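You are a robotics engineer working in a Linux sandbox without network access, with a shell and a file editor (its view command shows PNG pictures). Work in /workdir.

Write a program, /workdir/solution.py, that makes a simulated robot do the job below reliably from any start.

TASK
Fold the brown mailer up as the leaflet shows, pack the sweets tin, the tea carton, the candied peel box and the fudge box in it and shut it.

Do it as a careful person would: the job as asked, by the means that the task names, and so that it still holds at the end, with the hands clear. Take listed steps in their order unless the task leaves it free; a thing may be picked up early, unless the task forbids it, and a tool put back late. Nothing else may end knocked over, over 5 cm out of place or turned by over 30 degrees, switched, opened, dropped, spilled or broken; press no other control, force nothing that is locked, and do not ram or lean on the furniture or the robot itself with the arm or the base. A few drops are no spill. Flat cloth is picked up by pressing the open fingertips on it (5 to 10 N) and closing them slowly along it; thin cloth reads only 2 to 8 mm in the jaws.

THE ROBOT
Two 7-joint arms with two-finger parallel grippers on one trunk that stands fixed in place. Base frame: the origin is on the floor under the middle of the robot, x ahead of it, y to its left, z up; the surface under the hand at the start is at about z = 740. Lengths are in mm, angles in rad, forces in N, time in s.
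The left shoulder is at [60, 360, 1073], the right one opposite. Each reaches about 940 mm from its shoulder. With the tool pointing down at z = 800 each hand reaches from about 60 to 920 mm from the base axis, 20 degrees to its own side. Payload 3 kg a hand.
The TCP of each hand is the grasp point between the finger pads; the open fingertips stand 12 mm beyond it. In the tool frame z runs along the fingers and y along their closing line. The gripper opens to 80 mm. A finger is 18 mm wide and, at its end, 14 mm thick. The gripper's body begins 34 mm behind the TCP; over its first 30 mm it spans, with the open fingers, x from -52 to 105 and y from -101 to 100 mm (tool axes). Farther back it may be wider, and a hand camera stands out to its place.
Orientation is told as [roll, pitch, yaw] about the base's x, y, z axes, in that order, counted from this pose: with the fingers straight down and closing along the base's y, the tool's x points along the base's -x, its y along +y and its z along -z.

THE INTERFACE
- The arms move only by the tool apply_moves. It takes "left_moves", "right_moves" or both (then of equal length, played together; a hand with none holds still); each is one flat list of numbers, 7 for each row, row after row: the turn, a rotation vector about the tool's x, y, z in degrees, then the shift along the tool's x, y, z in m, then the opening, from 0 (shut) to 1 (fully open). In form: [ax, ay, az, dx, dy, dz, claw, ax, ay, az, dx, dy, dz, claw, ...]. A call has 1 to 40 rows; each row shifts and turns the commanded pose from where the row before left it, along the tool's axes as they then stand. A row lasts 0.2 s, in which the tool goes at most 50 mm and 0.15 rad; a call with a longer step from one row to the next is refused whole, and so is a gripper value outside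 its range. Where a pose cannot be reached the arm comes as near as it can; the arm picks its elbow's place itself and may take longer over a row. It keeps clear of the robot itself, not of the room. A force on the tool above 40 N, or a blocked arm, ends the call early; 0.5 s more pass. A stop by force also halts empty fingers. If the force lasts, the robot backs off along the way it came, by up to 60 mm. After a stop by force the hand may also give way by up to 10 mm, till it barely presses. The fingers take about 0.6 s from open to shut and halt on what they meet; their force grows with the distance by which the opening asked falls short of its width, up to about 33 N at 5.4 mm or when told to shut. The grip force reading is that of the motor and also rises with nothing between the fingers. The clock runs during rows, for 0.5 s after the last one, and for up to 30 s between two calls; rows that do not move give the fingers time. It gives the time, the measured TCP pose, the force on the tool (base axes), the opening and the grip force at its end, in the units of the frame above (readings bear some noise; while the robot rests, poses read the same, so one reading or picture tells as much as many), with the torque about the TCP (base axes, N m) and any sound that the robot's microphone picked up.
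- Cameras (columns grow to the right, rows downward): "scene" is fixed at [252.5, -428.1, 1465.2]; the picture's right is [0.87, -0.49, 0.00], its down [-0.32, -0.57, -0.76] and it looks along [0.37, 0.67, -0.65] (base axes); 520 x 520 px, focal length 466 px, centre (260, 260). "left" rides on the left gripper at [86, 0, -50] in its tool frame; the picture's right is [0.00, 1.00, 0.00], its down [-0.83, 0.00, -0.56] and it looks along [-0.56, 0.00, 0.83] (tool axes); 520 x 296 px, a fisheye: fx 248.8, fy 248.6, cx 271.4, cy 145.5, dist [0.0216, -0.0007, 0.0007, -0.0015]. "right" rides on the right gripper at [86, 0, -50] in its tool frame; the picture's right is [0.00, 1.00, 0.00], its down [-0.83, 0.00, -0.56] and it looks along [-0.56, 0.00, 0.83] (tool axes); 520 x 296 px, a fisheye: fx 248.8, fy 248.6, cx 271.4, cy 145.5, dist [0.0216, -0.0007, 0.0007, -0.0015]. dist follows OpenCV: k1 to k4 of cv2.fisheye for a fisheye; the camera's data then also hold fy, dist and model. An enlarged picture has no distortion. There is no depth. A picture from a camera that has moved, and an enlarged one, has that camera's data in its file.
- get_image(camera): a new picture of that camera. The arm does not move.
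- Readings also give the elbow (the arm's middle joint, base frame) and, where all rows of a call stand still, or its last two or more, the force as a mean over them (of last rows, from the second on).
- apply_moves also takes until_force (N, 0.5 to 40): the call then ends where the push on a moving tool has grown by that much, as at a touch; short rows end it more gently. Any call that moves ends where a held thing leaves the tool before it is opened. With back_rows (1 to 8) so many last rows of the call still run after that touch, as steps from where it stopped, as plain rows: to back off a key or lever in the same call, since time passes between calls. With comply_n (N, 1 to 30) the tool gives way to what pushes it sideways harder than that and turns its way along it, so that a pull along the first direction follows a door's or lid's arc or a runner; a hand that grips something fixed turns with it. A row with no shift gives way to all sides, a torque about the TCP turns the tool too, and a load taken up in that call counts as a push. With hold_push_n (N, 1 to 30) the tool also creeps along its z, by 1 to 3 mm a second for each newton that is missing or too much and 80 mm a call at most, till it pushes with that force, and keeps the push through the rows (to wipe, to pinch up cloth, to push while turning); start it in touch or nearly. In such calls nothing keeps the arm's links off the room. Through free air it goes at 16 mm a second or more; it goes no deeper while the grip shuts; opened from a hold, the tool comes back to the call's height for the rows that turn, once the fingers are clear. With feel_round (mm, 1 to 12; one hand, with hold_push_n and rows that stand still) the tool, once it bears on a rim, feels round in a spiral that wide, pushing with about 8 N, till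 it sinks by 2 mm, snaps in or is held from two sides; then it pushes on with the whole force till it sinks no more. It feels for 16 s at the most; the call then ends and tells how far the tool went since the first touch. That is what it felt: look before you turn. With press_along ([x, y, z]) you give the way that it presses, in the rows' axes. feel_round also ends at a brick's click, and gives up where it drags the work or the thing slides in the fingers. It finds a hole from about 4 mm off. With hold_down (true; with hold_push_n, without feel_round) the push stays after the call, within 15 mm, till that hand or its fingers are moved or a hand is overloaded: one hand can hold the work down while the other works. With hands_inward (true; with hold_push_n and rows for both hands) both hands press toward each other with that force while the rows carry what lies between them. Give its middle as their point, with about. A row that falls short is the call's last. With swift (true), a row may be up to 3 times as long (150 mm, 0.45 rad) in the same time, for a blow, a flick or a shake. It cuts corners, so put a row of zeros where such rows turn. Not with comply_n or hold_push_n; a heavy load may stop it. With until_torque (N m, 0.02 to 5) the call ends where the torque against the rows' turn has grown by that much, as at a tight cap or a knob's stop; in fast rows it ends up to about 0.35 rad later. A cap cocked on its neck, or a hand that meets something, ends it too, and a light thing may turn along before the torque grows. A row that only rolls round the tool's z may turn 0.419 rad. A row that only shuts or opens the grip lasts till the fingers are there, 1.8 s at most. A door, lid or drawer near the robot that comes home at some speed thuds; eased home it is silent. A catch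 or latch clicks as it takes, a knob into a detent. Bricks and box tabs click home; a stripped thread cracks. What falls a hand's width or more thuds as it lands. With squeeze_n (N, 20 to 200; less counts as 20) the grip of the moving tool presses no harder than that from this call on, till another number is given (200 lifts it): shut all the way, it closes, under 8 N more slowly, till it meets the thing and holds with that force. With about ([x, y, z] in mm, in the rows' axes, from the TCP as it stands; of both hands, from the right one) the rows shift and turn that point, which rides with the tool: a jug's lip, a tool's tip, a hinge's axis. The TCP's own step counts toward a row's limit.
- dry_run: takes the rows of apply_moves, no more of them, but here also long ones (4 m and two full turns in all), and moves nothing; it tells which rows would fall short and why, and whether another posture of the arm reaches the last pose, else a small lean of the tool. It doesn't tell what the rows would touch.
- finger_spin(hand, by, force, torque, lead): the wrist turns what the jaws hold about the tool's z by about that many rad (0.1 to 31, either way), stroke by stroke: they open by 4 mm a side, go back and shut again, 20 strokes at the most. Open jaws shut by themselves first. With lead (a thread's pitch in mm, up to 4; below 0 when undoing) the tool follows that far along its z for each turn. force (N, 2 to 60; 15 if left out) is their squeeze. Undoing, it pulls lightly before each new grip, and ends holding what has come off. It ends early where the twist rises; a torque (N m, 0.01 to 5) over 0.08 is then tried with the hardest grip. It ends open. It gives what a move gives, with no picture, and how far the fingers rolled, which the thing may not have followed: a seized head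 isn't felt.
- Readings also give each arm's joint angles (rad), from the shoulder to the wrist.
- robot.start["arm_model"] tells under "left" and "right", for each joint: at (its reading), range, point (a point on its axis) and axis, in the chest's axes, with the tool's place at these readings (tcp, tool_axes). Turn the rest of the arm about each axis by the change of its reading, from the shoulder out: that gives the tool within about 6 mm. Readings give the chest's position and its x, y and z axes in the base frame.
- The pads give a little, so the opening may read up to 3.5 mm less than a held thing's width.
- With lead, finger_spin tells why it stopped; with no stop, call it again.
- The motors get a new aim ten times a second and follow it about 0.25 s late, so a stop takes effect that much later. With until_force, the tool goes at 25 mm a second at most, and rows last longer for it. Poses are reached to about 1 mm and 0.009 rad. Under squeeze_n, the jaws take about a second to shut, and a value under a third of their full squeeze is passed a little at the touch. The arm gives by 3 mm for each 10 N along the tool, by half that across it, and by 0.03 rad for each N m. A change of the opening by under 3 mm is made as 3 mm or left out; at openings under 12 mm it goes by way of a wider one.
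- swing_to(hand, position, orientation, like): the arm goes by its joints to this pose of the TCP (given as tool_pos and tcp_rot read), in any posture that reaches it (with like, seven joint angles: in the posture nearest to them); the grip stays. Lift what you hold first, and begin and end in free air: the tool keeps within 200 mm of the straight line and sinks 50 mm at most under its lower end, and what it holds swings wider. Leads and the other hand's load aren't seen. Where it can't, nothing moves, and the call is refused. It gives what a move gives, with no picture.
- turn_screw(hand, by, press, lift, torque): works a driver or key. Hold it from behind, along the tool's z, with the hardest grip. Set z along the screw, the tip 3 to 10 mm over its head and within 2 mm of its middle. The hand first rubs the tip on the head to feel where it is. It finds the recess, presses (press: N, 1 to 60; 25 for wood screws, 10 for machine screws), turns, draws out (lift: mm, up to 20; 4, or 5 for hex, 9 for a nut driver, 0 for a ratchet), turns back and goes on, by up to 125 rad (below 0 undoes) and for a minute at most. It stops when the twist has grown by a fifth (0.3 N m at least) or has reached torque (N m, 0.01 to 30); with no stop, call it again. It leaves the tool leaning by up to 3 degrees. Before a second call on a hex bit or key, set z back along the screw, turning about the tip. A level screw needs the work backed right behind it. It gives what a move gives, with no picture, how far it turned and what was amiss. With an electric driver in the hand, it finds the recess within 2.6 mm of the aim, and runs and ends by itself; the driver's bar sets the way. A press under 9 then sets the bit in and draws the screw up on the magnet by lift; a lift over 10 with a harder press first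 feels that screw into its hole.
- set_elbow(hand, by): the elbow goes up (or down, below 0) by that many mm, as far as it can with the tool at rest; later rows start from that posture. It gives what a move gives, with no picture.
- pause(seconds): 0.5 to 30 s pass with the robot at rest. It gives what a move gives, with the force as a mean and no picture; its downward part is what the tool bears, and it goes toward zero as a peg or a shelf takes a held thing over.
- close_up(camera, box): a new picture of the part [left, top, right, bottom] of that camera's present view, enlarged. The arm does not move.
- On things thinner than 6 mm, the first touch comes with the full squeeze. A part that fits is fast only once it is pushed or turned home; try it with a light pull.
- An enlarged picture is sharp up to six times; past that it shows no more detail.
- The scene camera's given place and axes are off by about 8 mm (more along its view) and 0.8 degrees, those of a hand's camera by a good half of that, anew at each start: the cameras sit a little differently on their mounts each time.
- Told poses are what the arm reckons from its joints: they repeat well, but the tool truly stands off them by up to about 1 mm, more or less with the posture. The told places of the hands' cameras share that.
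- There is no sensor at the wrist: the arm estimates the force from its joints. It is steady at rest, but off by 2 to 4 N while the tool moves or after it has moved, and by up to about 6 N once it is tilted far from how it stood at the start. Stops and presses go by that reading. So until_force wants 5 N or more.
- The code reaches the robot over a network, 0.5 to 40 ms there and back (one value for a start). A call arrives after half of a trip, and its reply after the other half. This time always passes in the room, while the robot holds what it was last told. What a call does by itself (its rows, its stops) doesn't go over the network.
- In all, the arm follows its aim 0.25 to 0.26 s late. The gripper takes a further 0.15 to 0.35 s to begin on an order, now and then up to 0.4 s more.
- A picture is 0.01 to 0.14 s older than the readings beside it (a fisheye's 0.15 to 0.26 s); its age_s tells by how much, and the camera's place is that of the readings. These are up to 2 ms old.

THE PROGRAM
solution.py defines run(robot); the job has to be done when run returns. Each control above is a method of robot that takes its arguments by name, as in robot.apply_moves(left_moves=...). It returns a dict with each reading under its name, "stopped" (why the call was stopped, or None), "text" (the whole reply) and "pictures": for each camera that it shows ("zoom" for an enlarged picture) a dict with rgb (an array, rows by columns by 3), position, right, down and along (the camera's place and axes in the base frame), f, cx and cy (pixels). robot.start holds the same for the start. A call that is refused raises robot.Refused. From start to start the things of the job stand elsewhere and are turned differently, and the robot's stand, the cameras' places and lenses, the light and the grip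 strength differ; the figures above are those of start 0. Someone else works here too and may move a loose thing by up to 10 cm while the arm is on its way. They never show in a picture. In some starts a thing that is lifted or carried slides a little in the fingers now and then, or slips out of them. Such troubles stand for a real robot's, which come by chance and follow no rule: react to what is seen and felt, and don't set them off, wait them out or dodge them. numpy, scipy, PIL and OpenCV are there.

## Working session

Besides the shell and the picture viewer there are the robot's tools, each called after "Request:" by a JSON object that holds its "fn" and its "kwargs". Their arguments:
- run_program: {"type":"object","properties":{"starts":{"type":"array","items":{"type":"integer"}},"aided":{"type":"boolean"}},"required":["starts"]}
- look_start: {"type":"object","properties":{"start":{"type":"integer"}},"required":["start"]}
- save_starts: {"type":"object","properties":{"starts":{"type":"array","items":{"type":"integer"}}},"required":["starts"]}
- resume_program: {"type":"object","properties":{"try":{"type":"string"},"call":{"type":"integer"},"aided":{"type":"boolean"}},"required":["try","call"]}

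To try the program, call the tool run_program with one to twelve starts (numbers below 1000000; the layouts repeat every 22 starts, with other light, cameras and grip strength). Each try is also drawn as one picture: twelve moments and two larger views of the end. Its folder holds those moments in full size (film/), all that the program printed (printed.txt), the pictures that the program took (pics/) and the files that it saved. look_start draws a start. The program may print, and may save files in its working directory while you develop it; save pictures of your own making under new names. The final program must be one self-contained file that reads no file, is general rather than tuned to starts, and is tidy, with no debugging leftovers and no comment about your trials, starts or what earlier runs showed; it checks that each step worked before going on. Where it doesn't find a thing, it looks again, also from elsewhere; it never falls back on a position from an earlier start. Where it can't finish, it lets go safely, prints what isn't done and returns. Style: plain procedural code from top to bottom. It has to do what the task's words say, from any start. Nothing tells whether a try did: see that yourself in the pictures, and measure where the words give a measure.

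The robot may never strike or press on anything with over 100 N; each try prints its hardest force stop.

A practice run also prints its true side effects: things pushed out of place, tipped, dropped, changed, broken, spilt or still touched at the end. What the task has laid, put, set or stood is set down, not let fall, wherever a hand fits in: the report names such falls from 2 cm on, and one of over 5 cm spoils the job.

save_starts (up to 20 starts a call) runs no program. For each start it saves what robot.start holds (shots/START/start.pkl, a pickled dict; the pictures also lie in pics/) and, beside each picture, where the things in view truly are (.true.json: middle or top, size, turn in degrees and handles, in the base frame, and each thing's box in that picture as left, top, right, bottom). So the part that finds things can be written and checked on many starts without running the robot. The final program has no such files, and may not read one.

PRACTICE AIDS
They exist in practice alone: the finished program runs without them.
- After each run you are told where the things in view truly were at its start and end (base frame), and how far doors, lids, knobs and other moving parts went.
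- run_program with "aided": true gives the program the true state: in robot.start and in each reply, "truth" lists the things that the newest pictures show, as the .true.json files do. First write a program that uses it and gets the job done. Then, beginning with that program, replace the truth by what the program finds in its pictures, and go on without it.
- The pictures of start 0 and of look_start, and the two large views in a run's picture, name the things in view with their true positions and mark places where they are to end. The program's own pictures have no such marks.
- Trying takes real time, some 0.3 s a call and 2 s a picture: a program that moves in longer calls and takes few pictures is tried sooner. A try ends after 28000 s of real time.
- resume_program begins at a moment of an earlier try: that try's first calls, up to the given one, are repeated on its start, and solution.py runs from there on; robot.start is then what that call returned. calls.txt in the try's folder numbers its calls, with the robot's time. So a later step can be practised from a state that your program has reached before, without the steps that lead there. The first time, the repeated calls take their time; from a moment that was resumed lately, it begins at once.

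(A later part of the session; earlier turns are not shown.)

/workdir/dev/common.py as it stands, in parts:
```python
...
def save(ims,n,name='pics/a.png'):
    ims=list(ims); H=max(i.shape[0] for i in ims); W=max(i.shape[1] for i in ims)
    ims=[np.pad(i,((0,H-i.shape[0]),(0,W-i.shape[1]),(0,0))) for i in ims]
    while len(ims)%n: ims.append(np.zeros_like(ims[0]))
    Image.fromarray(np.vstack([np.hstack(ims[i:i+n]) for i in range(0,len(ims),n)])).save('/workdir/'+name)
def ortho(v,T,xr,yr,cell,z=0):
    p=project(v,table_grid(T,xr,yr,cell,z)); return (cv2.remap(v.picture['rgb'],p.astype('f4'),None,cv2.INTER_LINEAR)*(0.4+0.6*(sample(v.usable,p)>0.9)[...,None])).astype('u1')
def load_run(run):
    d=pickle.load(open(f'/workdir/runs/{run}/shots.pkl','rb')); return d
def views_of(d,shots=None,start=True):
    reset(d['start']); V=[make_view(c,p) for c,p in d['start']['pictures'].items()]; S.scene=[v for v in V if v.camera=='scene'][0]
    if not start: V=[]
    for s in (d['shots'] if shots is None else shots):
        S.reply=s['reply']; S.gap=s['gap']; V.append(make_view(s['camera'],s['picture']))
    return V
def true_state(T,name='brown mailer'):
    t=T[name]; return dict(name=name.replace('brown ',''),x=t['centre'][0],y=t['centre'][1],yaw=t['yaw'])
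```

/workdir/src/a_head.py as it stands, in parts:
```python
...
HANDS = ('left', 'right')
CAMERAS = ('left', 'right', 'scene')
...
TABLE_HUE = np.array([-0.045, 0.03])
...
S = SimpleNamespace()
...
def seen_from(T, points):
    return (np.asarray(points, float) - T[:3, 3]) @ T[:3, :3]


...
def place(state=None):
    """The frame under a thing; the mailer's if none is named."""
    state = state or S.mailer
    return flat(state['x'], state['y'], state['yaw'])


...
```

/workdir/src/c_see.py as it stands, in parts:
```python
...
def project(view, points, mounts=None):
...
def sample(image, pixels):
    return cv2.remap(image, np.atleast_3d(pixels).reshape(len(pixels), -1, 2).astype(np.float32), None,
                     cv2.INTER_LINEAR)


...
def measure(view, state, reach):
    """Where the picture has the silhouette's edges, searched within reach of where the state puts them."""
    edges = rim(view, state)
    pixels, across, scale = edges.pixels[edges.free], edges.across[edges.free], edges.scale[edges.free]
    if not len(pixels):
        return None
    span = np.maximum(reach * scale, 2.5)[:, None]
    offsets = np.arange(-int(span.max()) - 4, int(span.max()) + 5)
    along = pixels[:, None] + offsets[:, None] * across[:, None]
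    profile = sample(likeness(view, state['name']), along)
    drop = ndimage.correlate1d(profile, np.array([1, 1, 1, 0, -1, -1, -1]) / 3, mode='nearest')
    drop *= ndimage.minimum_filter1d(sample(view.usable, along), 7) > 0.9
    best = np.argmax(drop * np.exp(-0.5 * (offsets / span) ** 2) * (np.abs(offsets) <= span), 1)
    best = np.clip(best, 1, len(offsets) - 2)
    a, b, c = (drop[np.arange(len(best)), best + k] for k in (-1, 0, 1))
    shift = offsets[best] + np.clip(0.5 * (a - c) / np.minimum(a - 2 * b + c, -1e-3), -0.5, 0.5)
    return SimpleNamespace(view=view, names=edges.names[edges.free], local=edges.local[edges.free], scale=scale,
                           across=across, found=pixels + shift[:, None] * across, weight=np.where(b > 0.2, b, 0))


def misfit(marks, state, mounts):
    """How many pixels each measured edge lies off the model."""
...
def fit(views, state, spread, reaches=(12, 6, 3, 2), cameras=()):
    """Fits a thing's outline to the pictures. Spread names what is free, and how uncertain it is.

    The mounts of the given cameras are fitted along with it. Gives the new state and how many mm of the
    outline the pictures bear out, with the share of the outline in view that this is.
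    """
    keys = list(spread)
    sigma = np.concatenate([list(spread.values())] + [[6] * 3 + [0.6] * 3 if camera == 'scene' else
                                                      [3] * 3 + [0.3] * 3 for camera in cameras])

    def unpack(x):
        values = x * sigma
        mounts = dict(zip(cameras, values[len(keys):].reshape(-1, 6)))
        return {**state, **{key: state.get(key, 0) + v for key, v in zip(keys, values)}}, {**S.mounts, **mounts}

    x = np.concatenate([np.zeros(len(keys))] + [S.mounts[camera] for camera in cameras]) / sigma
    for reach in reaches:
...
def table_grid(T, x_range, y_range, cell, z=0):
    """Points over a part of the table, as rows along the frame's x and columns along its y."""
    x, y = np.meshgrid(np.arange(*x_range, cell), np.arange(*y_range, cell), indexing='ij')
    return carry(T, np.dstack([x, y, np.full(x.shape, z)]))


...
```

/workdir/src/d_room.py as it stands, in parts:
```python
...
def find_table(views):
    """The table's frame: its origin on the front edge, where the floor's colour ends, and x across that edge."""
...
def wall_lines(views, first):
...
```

View /workdir/pics/a.png

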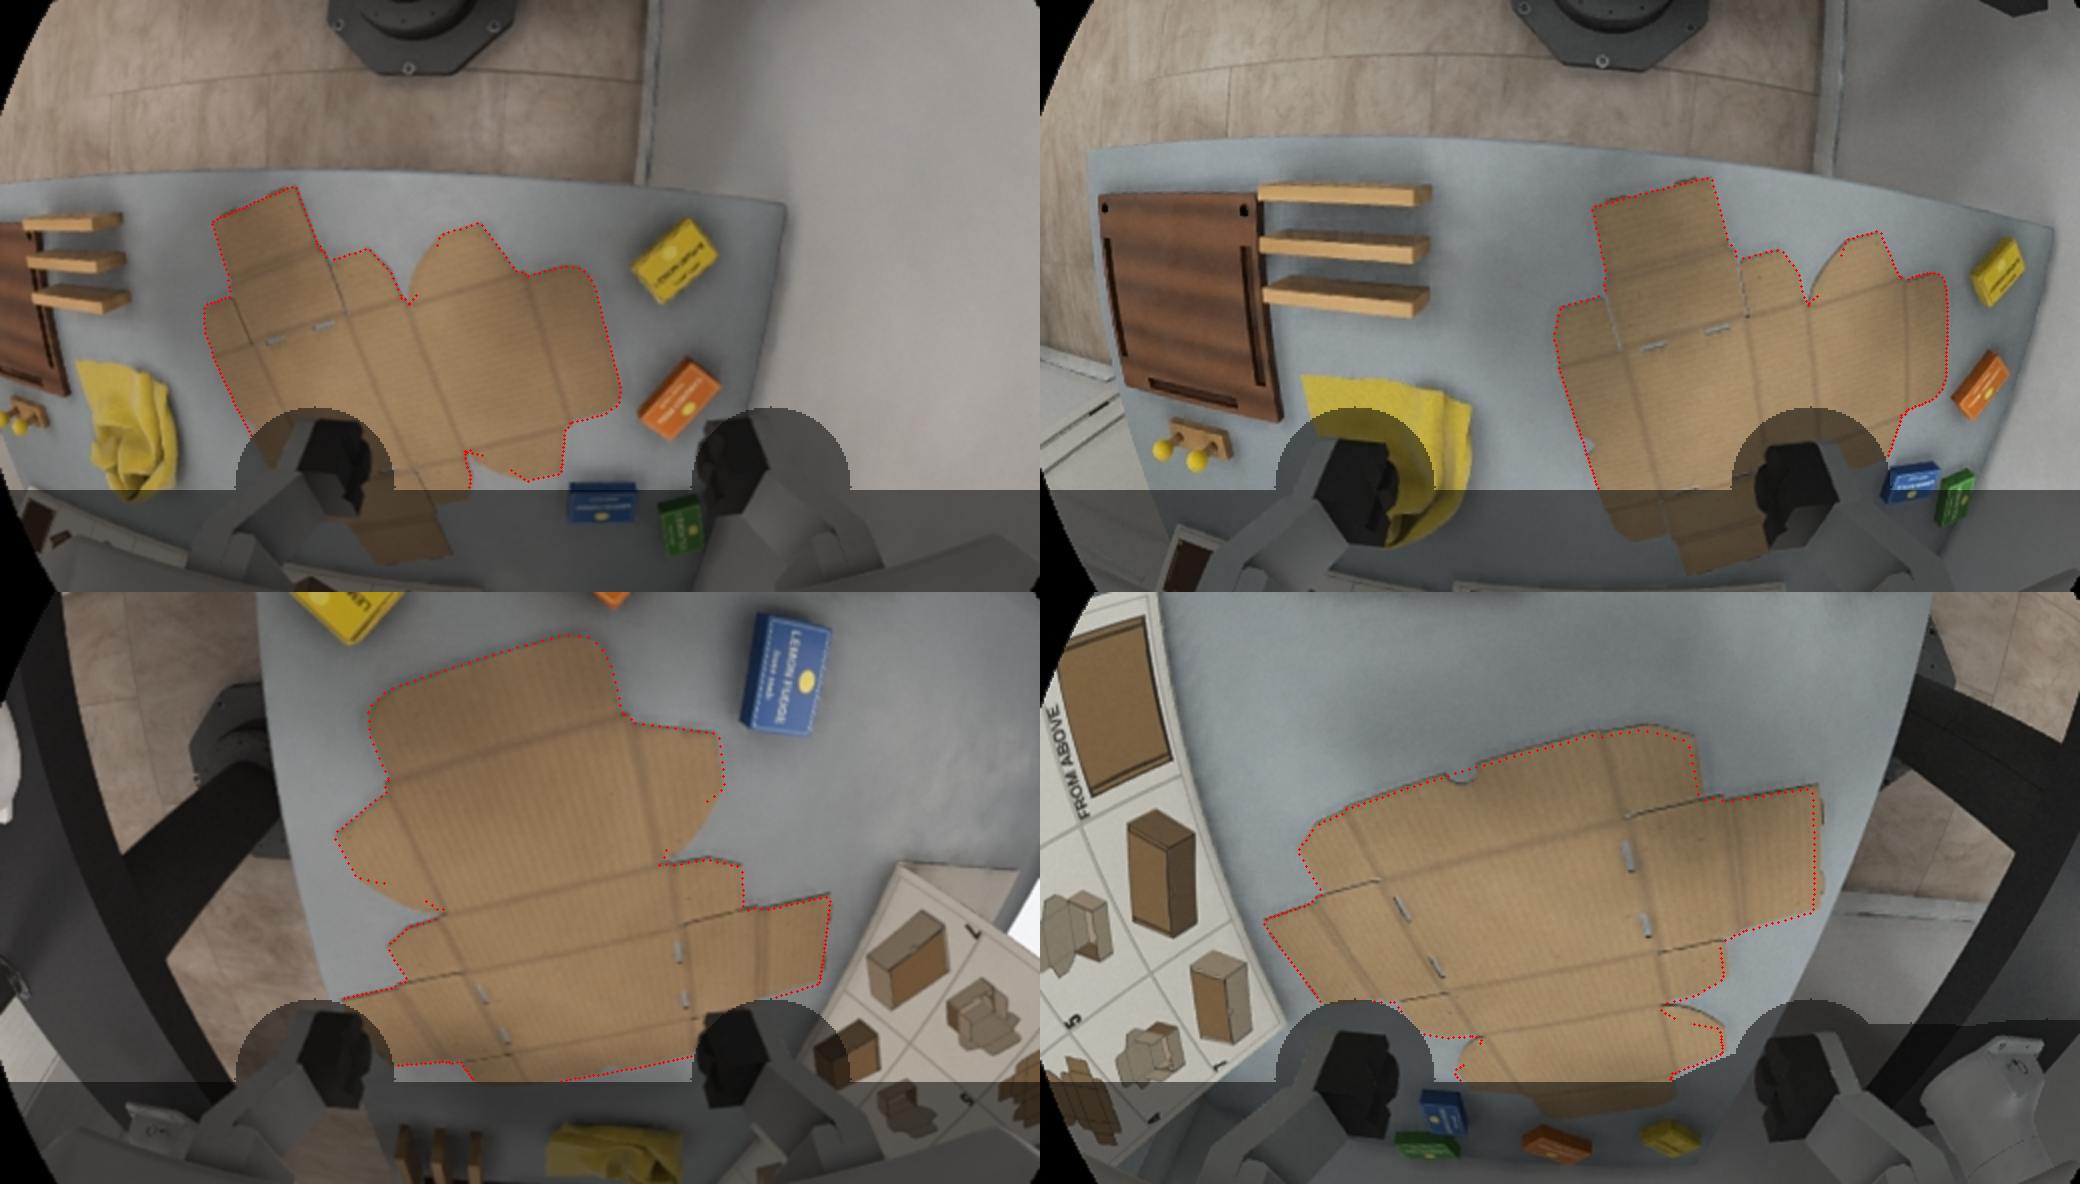

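```bash
cd /workdir; python3 - <<'E'
s=open('src/c_see.py').read()
s=s.replace("""    best = np.clip(best, 1, len(offsets) - 2)
    a, b, c = (drop[np.arange(len(best)), best + k] for k in (-1, 0, 1))
""","""    for _ in range(3):
        best = np.clip(best, 1, len(offsets) - 2)
        a, b, c = around = np.array([drop[np.arange(len(best)), best + k] for k in (-1, 0, 1)])
        peak, best = best, best + around.argmax(0) - 1
""").replace("shift = offsets[best] +","shift = offsets[peak] +")
open('src/c_see.py','w').write(s)
E
cat > dev/v3.py <<'E'
exec(open('/workdir/dev/common.py').read())
ims=[]
for i in (1,3,7,11,12,13,16,2):
    d=load_run(f'072_start{i}'); V=views_of(d); T=true_state(d['truth'])
    st,n,q=fit(V,T,dict(x=10,y=10,yaw=3),(12,8,5,3,2,2,2),CAMERAS)
    def res(st):
        out=[]
        for v in V:
            m=measure(v,st,2); e=misfit([m],st,S.mounts)[m.weight>0]; sc=m.scale[m.weight>0]; out.append(f'{np.median(e):.2f}/{np.median(np.abs(e)):.2f}')
        return out
    print(i,np.array([st[k]-T[k] for k in('x','y','yaw')]),res(st))
    print('   per view',*[v.camera[0]+str(np.array([f[k]-st[k] for k in('x','y','yaw','z')])) for v in V for f in [fit([v],{**st,'z':0} if st.update(z=0) is None else 0,dict(x=10,y=10,yaw=3,z=10),(3,2,2))[0]]])
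    print('   ',*S.mounts.values())
E
python3 dev/v3.py
```

```text
1 [ 1.6  2.5 -0.4] ['0.08/0.32', '0.45/0.67', '-0.04/0.37', '-0.18/0.50', '-0.20/0.52', '0.36/0.70', '0.31/0.69', '0.00/0.40']
   per view s[ 0.6  1.2 -0.3 -1.1] r[ 0.5  1.6 -0.2 -1.9] l[-0.5 -0.1  0.2  0.4] l[-1.2 -0.1  0.2  1.5] r[-0.5 -0.8 -0.2  1.5] l[-0.2 -2.9 -0.1  0.4] r[ 0.5  0.8  0.4 -1.1] s[-0.1 -0.4  0.1 -0.5]
    [-1.9 -1.9  0.7 -0.1  0.2 -0.1] [ 1.5  4.9 -3.3 -0.4  0.  -0.2] [-0.   1.9 -4.7  0.2  0.1 -0.2]
3 [-1.5  0.3  0.4] ['0.18/0.29', '0.13/0.34', '0.10/0.28', '-0.17/0.30', '-0.10/0.21', '0.05/0.27', '0.19/0.37', '-0.06/0.40']
   per view s[ 0.5  1.7  0.  -1.3] r[ 0.9  0.3 -0.1 -0.8] l[ 0.3 -0.3 -0.  -0.3] l[-0.8  0.4  0.   1.7] r[-0.2 -0.6 -0.1  1.3] l[-0.4  0.2 -0.2  0.1] r[-0.6  0.2  0.2 -0.4] s[-0.2 -0.5  0.1  0.4]
    [ 2.4 -0.6  0.7 -0.1  0.4 -0. ] [-0.  -3.6 -4.4  0.2 -0.  -0. ] [-2.   2.3 -3.4 -0.  -0.   0.4]
7 [ 1.  -2.9  0.1] ['0.13/0.29', '-0.05/0.26', '0.02/0.33', '0.30/0.44', '0.07/0.29', '-0.01/0.88', '-0.13/0.53', '-0.23/0.62']
   per view s[ 0.3  0.8 -0.  -1.9] r[ 0.4  0.2 -0.   0.2] l[ 1.6  0.7 -0.1 -0.3] l[ 1.7  0.4 -0.  -2.1] r[ 0.  -0.9 -0.2  0. ] l[-1.1 -0.6  0.3 -2.5] r[-0.7 -1.   0.1  0.9] s[-0.2 -0.8 -0.1  2.5]
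    [ 3.1  1.3 -8.5 -0.2 -0.1  0.3] [ 1.5  0.1  2.2  0.2  0.3 -0.3] [ 0.8  3.4  3.7 -0.  -0.7  0.6]
11 [-0.2  0.1 -0.2] ['-0.10/0.41', '-0.27/0.42', '0.02/0.45', '-0.47/0.75', '-0.39/0.77', '-0.33/0.73', '-0.15/0.52', '-0.18/0.46']
   per view s[ 0.1  0.1 -0.  -0. ] r[-0.4  0.5 -0.3  0.5] l[ 0.1  0.3 -0.1 -0.4] l[-0.1  0.9 -0.2  3.1] r[-1.  -3.   0.   2.6] l[-1.   2.3 -0.2  2.1] r[-1.1 -1.   0.4  0.7] s[-0.3 -0.6  0.1  0.6]
    [ 1.   0.7  6.4 -0.1  0.1 -0.2] [ 4.1 -2.3 -1.   0.1  0.2 -0.1] [-3.2  0.5  2.3 -0.1  0.   0.2]
12 [ 0.9  2.4 -0.1] ['0.20/0.37', '-0.08/0.43', '0.18/0.43', '-0.03/0.29', '-0.11/0.29', '0.39/0.51', '0.40/0.49', '-0.02/0.31']
   per view s[ 1.1 -0.2 -0.3 -1.9] r[ 0.5  0.7 -0.  -0.1] l[ 1.8 -0.6 -0.3 -2.2] l[-0.   0.7 -0.1  1.2] r[-0.7 -0.7 -0.1  1.9] l[-1.  -0.8 -0.1 -1. ] r[ 0.3  0.6  0.2 -1.1] s[-0.3 -0.1  0.  -0.1]
    [ 0.2 -1.  -8.2 -0.  -0.2 -0.3] [ 1.3 -1.  -3.9 -0.1 -0.3 -0.2] [-2.   3.4 -2.9 -0.2 -0.8 -0.5]
13 [-1.  -0.2 -0.1] ['-0.07/0.22', '0.42/0.55', '0.27/0.46', '0.08/0.21', '0.21/0.41', '0.21/0.32', '0.29/0.77', '-0.08/0.64']
   per view s[-0.   0.2 -0.   2.1] r[ 0.8  1.8 -0.2 -2.2] l[ 1.  -0.8 -0.2 -0.7] l[-0.2 -0.3  0.  -0.5] r[-1.2  0.1  0.  -2.1] l[ 0.3 -0.3 -0.1 -0.3] r[-0.5  2.7  0.  -0.6] s[-0.5  0.2  0.1  0.6]
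    [ 0.4 -7.5 -2.4  0.4 -0.1 -0. ] [ 2.5  0.1 -5.4  0.   0.4  0. ] [ 0.1  3.5  5.1 -0.2  0.4  0.8]
16 [ 0.9  0.9 -0. ] ['-0.03/0.31', '-0.02/0.37', '-0.33/0.49', '-0.30/0.49', '0.01/0.25', '0.17/0.56', '0.06/0.55', '-0.25/0.38']
   per view s[ 0.5  0.4  0.  -0.5] r[ 1.6  0.4 -0.3 -0.1] l[ 0.1  2.9 -0.5  2. ] l[-1.4  1.2 -0.1  2.2] r[ 0.  -0.2 -0.3  0.6] l[-1.1  0.4 -0.1  0.6] r[ 0.8 -0.1  0.1 -1.3] s[-1.  -0.5  0.1  2.1]
    [ 7.2 -0.3 -0.7  0.   0.8  0.2] [ 3.8 -0.7 -2.5  0.1  0.3 -0.1] [-4.4 -1.6  2.6 -0.1 -0.2  0.7]
2 [ 1.5  0.6 -0.3] ['0.09/0.20', '-0.16/0.42', '0.02/0.25', '0.03/0.28', '-0.35/0.65', '0.20/0.47', '-0.23/0.64', '-0.02/0.29']
   per view s[ 0.3  0.9 -0.  -0.8] r[-1.3 -0.4  0.1  2.2] l[-0.   1.2 -0.   0.3] l[-0.2 -0.1  0.1  1.7] r[-0.5 -1.8  0.   3.9] l[-0.4  0.4 -0.2 -0.9] r[-1.2 -3.4  0.3  0.9] s[-0.  0.  0.  0.]
    [ 1.3  2.6 -1.6 -0.3  0.3  0. ] [-6.   0.9  8.2  0.  -0.9 -0.3] [-1.4 -0.4 -4.4 -0.1 -0.4  0.3]
```

```bash
cd /workdir; cat > dev/v4.py <<'E'
exec(open('/workdir/dev/common.py').read())
from scipy.optimize import least_squares
np.set_printoptions(precision=2)
for i in (1,3,7,11,12,13,16,2):
    d=load_run(f'072_start{i}'); V=views_of(d); T=true_state(d['truth'])
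    st,n,q=fit(V,T,dict(x=10,y=10,yaw=3),(12,8,5,3,2,2,2),CAMERAS)
    V=[v for v in V if v.camera!='scene']; M=[measure(v,st,3) for v in V]; f0=[(v.picture['f'],v.picture['fy']) for v in V]
    for mode in ('mount','+bias','+bias+f','+view'):
        def F(x,full=False):
            s={**st,'x':st['x']+x[0],'y':st['y']+x[1],'yaw':st['yaw']+x[2]}; out=[]
            for j,(m,f) in enumerate(zip(M,f0)):
                k=HANDS.index(m.view.camera); p=x[3+8*k:11+8*k]; e=x[19+6*j:25+6*j] if mode=='+view' else np.zeros(6)
                g=1+0.01*p[7]*('f' in mode); m.view.picture['f'],m.view.picture['fy']=f[0]*g,f[1]*g
                r=(misfit([m],s,{m.view.camera:p[:6]*[3,3,4,.3,.3,.3]+e*[.6,.6,.6,.1,.1,.1]})+p[6]*(mode!='mount'))[m.weight>0]
                out.append(r)
            r=np.concatenate(out)
            if full: return np.median(np.abs(r))
            return np.r_[np.sign(r)*np.sqrt(np.log1p((r/0.7)**2))*0.7/2,x[3:]]
        x=least_squares(F,np.zeros(19+(36 if mode=='+view' else 0)),max_nfev=15).x
        print(i,mode.ljust(8),np.array([st['x']+x[0]-T['x'],st['y']+x[1]-T['y'],st['yaw']+x[2]-T['yaw']]),round(F(x,True),3),x[3:11],x[11:19], np.round(x[19:].std(),2) if len(x)>19 else '')
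E
python3 dev/v4.py
```

```text
1 mount    [ 1.3   2.79 -0.15] 0.444 [-1.21 -1.23  0.1  -0.68  1.25 -0.78 -0.   -0.  ] [ 0.87  1.76 -1.01 -1.53 -0.12 -1.55  0.    0.  ] 
1 +bias    [ 1.16  2.79 -0.13] 0.436 [-1.31 -1.16  0.28 -0.57  1.28 -0.76 -0.16 -0.  ] [ 0.95  1.73 -0.93 -1.51 -0.16 -1.57 -0.08  0.  ] 
1 +bias+f  [ 1.22  2.87 -0.14] 0.427 [-1.11 -1.18 -0.35 -0.67  0.99 -0.76 -0.22  0.6 ] [ 0.93  1.77 -1.13 -1.48 -0.14 -1.54 -0.07  0.18] 
1 +view    [ 0.69  2.19 -0.21] 0.363 [-1.2  -1.17  0.28 -0.41  1.01 -0.45 -0.18 -0.  ] [ 0.97  1.73 -1.1  -1.18 -0.3  -1.24 -0.05  0.  ] 0.44
3 mount    [-1.44  0.32  0.33] 0.276 [ 0.77 -0.4   0.18 -0.59  1.36 -0.04  0.    0.  ] [ 0.09 -1.31 -1.23  0.42 -0.19  0.02  0.    0.  ] 
3 +bias    [-1.47  0.27  0.33] 0.278 [ 0.74 -0.38  0.21 -0.55  1.37 -0.02 -0.04  0.  ] [ 0.13 -1.32 -1.15  0.41 -0.21  0.   -0.08  0.  ] 
3 +bias+f  [-1.47  0.29  0.33] 0.28 [ 0.74 -0.39  0.25 -0.55  1.38 -0.03 -0.04 -0.03] [ 0.15 -1.33 -1.    0.41 -0.24  0.   -0.07 -0.13] 
3 +view    [-1.31  0.21  0.34] 0.254 [ 0.59 -0.37  0.46 -0.58  1.39 -0.03 -0.19  0.  ] [ 0.18 -1.28 -1.01  0.4  -0.24  0.01 -0.18 -0.  ] 0.24
7 mount    [ 0.94 -2.44  0.17] 0.346 [ 1.35  0.76 -2.71 -0.41 -0.48  1.63 -0.   -0.  ] [ 0.43  0.34  0.6   0.92  1.3  -1.09  0.    0.  ] 
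7 +bias    [ 0.87 -2.4   0.17] 0.353 [ 1.3   0.8  -2.66 -0.35 -0.45  1.61 -0.07 -0.  ] [ 0.46  0.38  0.63  0.97  1.3  -1.12 -0.03  0.  ] 
7 +bias+f  [ 0.87 -2.87  0.14] 0.347 [ 0.82  0.82 -1.38 -0.27  0.16  1.76  0.15 -1.26] [ 0.38  0.21  0.94  0.86  1.22 -0.96 -0.05 -0.22] 
7 +view    [ 0.45 -2.76  0.11] 0.254 [ 0.89  0.56 -2.46 -0.45 -0.2   1.35 -0.22  0.  ] [ 0.42 -0.    1.    0.63  1.25 -0.69 -0.25  0.  ] 0.39
11 mount    [-0.48  0.62 -0.25] 0.468 [ 0.61  0.    2.03 -0.46  0.06 -0.83  0.   -0.  ] [ 1.76 -0.93 -0.23  0.16  0.3  -0.33  0.    0.  ] 
11 +bias    [-0.62  0.71 -0.23] 0.453 [ 0.59 -0.07  1.93 -0.49  0.13 -0.88  0.08  0.  ] [ 1.59 -0.83 -0.58  0.15  0.44 -0.18  0.48  0.  ] 
11 +bias+f  [-0.62  0.77 -0.24] 0.452 [ 0.56 -0.1   2.06 -0.51  0.18 -0.87  0.08 -0.1 ] [ 1.63 -0.78 -0.16  0.25  0.38 -0.15  0.51 -0.39] 
11 +view    [-0.24  0.53 -0.28] 0.395 [ 0.44 -0.23  2.24 -0.76  0.16 -0.75 -0.06 -0.  ] [ 1.73 -0.86 -0.39 -0.01  0.23 -0.05  0.47  0.  ] 0.37
12 mount    [ 1.01  2.49 -0.02] 0.314 [ 0.09 -0.53 -2.36 -0.25 -0.64 -1.34 -0.   -0.  ] [ 0.92 -0.66 -1.09 -0.65 -1.66 -0.91  0.    0.  ] 
12 +bias    [0.79 2.97 0.  ] 0.315 [-0.09 -0.57 -2.11 -0.21 -0.56 -1.3  -0.26 -0.  ] [ 1.11 -0.55 -1.04 -0.45 -1.68 -1.04 -0.07  0.  ] 
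12 +bias+f  [0.69 2.87 0.01] 0.318 [-0.36 -0.57 -1.21 -0.12 -0.2  -1.25 -0.2  -0.77] [ 1.14 -0.56 -0.69 -0.42 -1.75 -1.03 -0.07 -0.32] 
12 +view    [ 0.68  3.24 -0.07] 0.274 [-0.3  -0.46 -1.72 -0.05 -0.48 -1.07 -0.52 -0.  ] [ 1.19 -0.64 -0.95 -0.49 -1.62 -0.71 -0.12  0.  ] 0.32
13 mount    [-1.38  0.58 -0.15] 0.412 [ 0.24 -3.07 -0.64  0.76 -0.24 -0.2   0.   -0.  ] [ 0.71 -0.08 -1.71  0.11  1.46  0.2   0.    0.  ] 
13 +bias    [-1.85  0.57 -0.1 ] 0.334 [-0.13 -2.7  -0.19  1.32 -0.11 -0.18 -0.52  0.  ] [ 0.87 -0.19 -1.57  0.09  1.37  0.09 -0.2   0.  ] 
13 +bias+f  [-1.86  0.61 -0.11] 0.333 [-0.25 -2.75  0.05  1.29  0.07 -0.16 -0.5  -0.25] [ 0.99 -0.14 -1.22  0.16  1.2   0.11 -0.15 -0.37] 
13 +view    [-1.8   0.43 -0.16] 0.249 [-0.17 -2.54 -0.09  1.27 -0.12  0.01 -0.58  0.  ] [ 0.89 -0.17 -1.66 -0.    1.24  0.21 -0.14 -0.  ] 0.32
16 mount    [ 1.18  1.22 -0.14] 0.437 [ 2.13 -0.04 -0.29  0.28  3.19  0.53  0.    0.  ] [ 1.32 -0.05 -0.71  0.45  1.11 -0.31  0.    0.  ] 
16 +bias    [ 1.33  0.94 -0.15] 0.399 [ 2.16 -0.21 -0.42  0.    3.25  0.42  0.24 -0.  ] [ 1.22 -0.18 -0.84  0.25  1.11 -0.32  0.13  0.  ] 
16 +bias+f  [ 1.31  0.92 -0.16] 0.394 [ 2.1  -0.22 -0.01  0.02  3.36  0.43  0.27 -0.34] [ 1.28 -0.17 -0.54  0.29  1.01 -0.28  0.14 -0.29] 
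16 +view    [ 0.61  1.34 -0.18] 0.288 [ 1.92 -0.01 -0.    0.38  3.09  0.68 -0.02 -0.  ] [ 1.39 -0.37 -0.78  0.21  1.05 -0.23 -0.05 -0.  ] 0.4
2 mount    [ 1.62  0.13 -0.26] 0.342 [ 0.28  0.96 -0.54 -0.82  1.31  0.09 -0.    0.  ] [-1.79  0.44  2.34  0.18 -3.46 -1.21  0.    0.  ] 
2 +bias    [ 1.6   0.29 -0.25] 0.338 [ 0.25  0.95 -0.48 -0.81  1.35  0.08 -0.05 -0.  ] [-1.85  0.45  2.21  0.14 -3.37 -1.23  0.13  0.  ] 
2 +bias+f  [ 1.57  0.06 -0.25] 0.343 [ 0.12  1.01 -0.06 -0.75  1.51  0.14 -0.03 -0.37] [-1.94  0.38  1.29  0.06 -3.17 -1.24  0.07  0.85] 
2 +view    [ 1.31  0.21 -0.27] 0.268 [-0.19  0.82 -0.07 -0.89  1.48  0.11 -0.24 -0.  ] [-1.68  0.27  2.4  -0.03 -3.28 -0.83  0.14 -0.  ] 0.41
```

```bash
cd /workdir; sed -i 's/\[3\] \* 3 + \[0.3\] \* 3 for camera in cameras/[3.5] * 3 + [0.4] * 3 for camera in cameras/' src/c_see.py
cat > dev/v5.py <<'E'
exec(open('/workdir/dev/common.py').read())
ims=[]
for i in (1,3,7,11,12,13,16,2):
    d=load_run(f'072_start{i}'); V=views_of(d); T=true_state(d['truth'])
    S.mailer,n,q=fit(V,T,dict(x=10,y=10,yaw=3),(12,8,5,3,2),CAMERAS)
    S.table=find_table(V); c=seen_from(S.table,place()[:3,3]); first=c[1]+250
    L=wall_lines(V,first); tot=L.sum(0); k=np.argmax(tot); rest=tot.copy(); rest[max(0,k-10):k+10]=0
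    print(i,S.table[:2,3],f'{np.degrees(np.arctan2(S.table[1,0],S.table[0,0])):.1f}',c[:2],'wall',round(first+2*k),first+2*L.argmax(1),f'{1000*tot[k]:.1f} {1000*rest.max():.1f} at {first+2*rest.argmax():.0f}')
    xr,yr,cell=(-50,700),(c[1]-550,c[1]+550),3
    P=table_grid(S.table,xr,yr,cell)
    O=np.array([ortho(v,S.table,xr,yr,cell) for v in V]).astype(float); sh=np.array([sample(v.usable,project(v,P))>0.9 for v in V])
    O[~sh]=np.nan; med=np.nan_to_num(np.nanmedian(O,0)).astype('u1')
    H=np.array([sample(v.hue,project(v,P)) for v in V]); H[~sh]=np.nan
    H=np.nanmedian(H,0)-TABLE_HUE
    hv=np.nan_to_num(np.clip(128+np.dstack([H[...,0],0*H[...,0],H[...,1]])*600,0,255)).astype('u1')
    ims+=[med,hv]
save(ims,4)
E
python3 dev/v5.py 2>/dev/null
```

```text
1 [322.5   0. ] 0.0 [113.  129.6] wall 548 [545.6 549.6 547.6 427.6 553.6 415.6 379.6 403.6] 131.9 79.2 at 428
3 [325.5   2.8] 0.5 [158.3 253.1] wall 691 [543.1 565.1 691.1 565.1 691.1 567.1 503.1 503.1] 73.0 72.0 at 567
7 [424.5   0. ] 0.0 [246.5 104.3] wall 544 [540.3 546.3 542.3 540.3 544.3 364.3 354.3 440.3] 127.9 80.4 at 432
11 [271.5   0. ] 0.0 [101.3 152.3] wall 544 [886.3 440.3 544.3 546.3 556.3 454.3 402.3 516.3] 76.4 45.9 at 440
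12 [ 334.9 -329.1] -44.5 [165.7 142.5] wall 591 [590.5 492.5 590.5 522.5 590.5 438.5 392.5 414.5] 97.4 55.0 at 523
13 [226.5   0. ] 0.0 [215.3 171.1] wall 593 [593.1 455.1 591.1 593.1 595.1 431.1 421.1 421.1] 122.7 52.4 at 487
16 [ 339.2 -333.3] -44.5 [189.2 165.4] wall 491 [487.4 467.4 641.4 641.4 467.4 443.4 415.4 415.4] 53.9 52.6 at 641
2 [424.5   0. ] 0.0 [140.  153.5] wall 594 [591.5 417.5 595.5 593.5 601.5 425.5 403.5 489.5] 92.4 85.1 at 416
```

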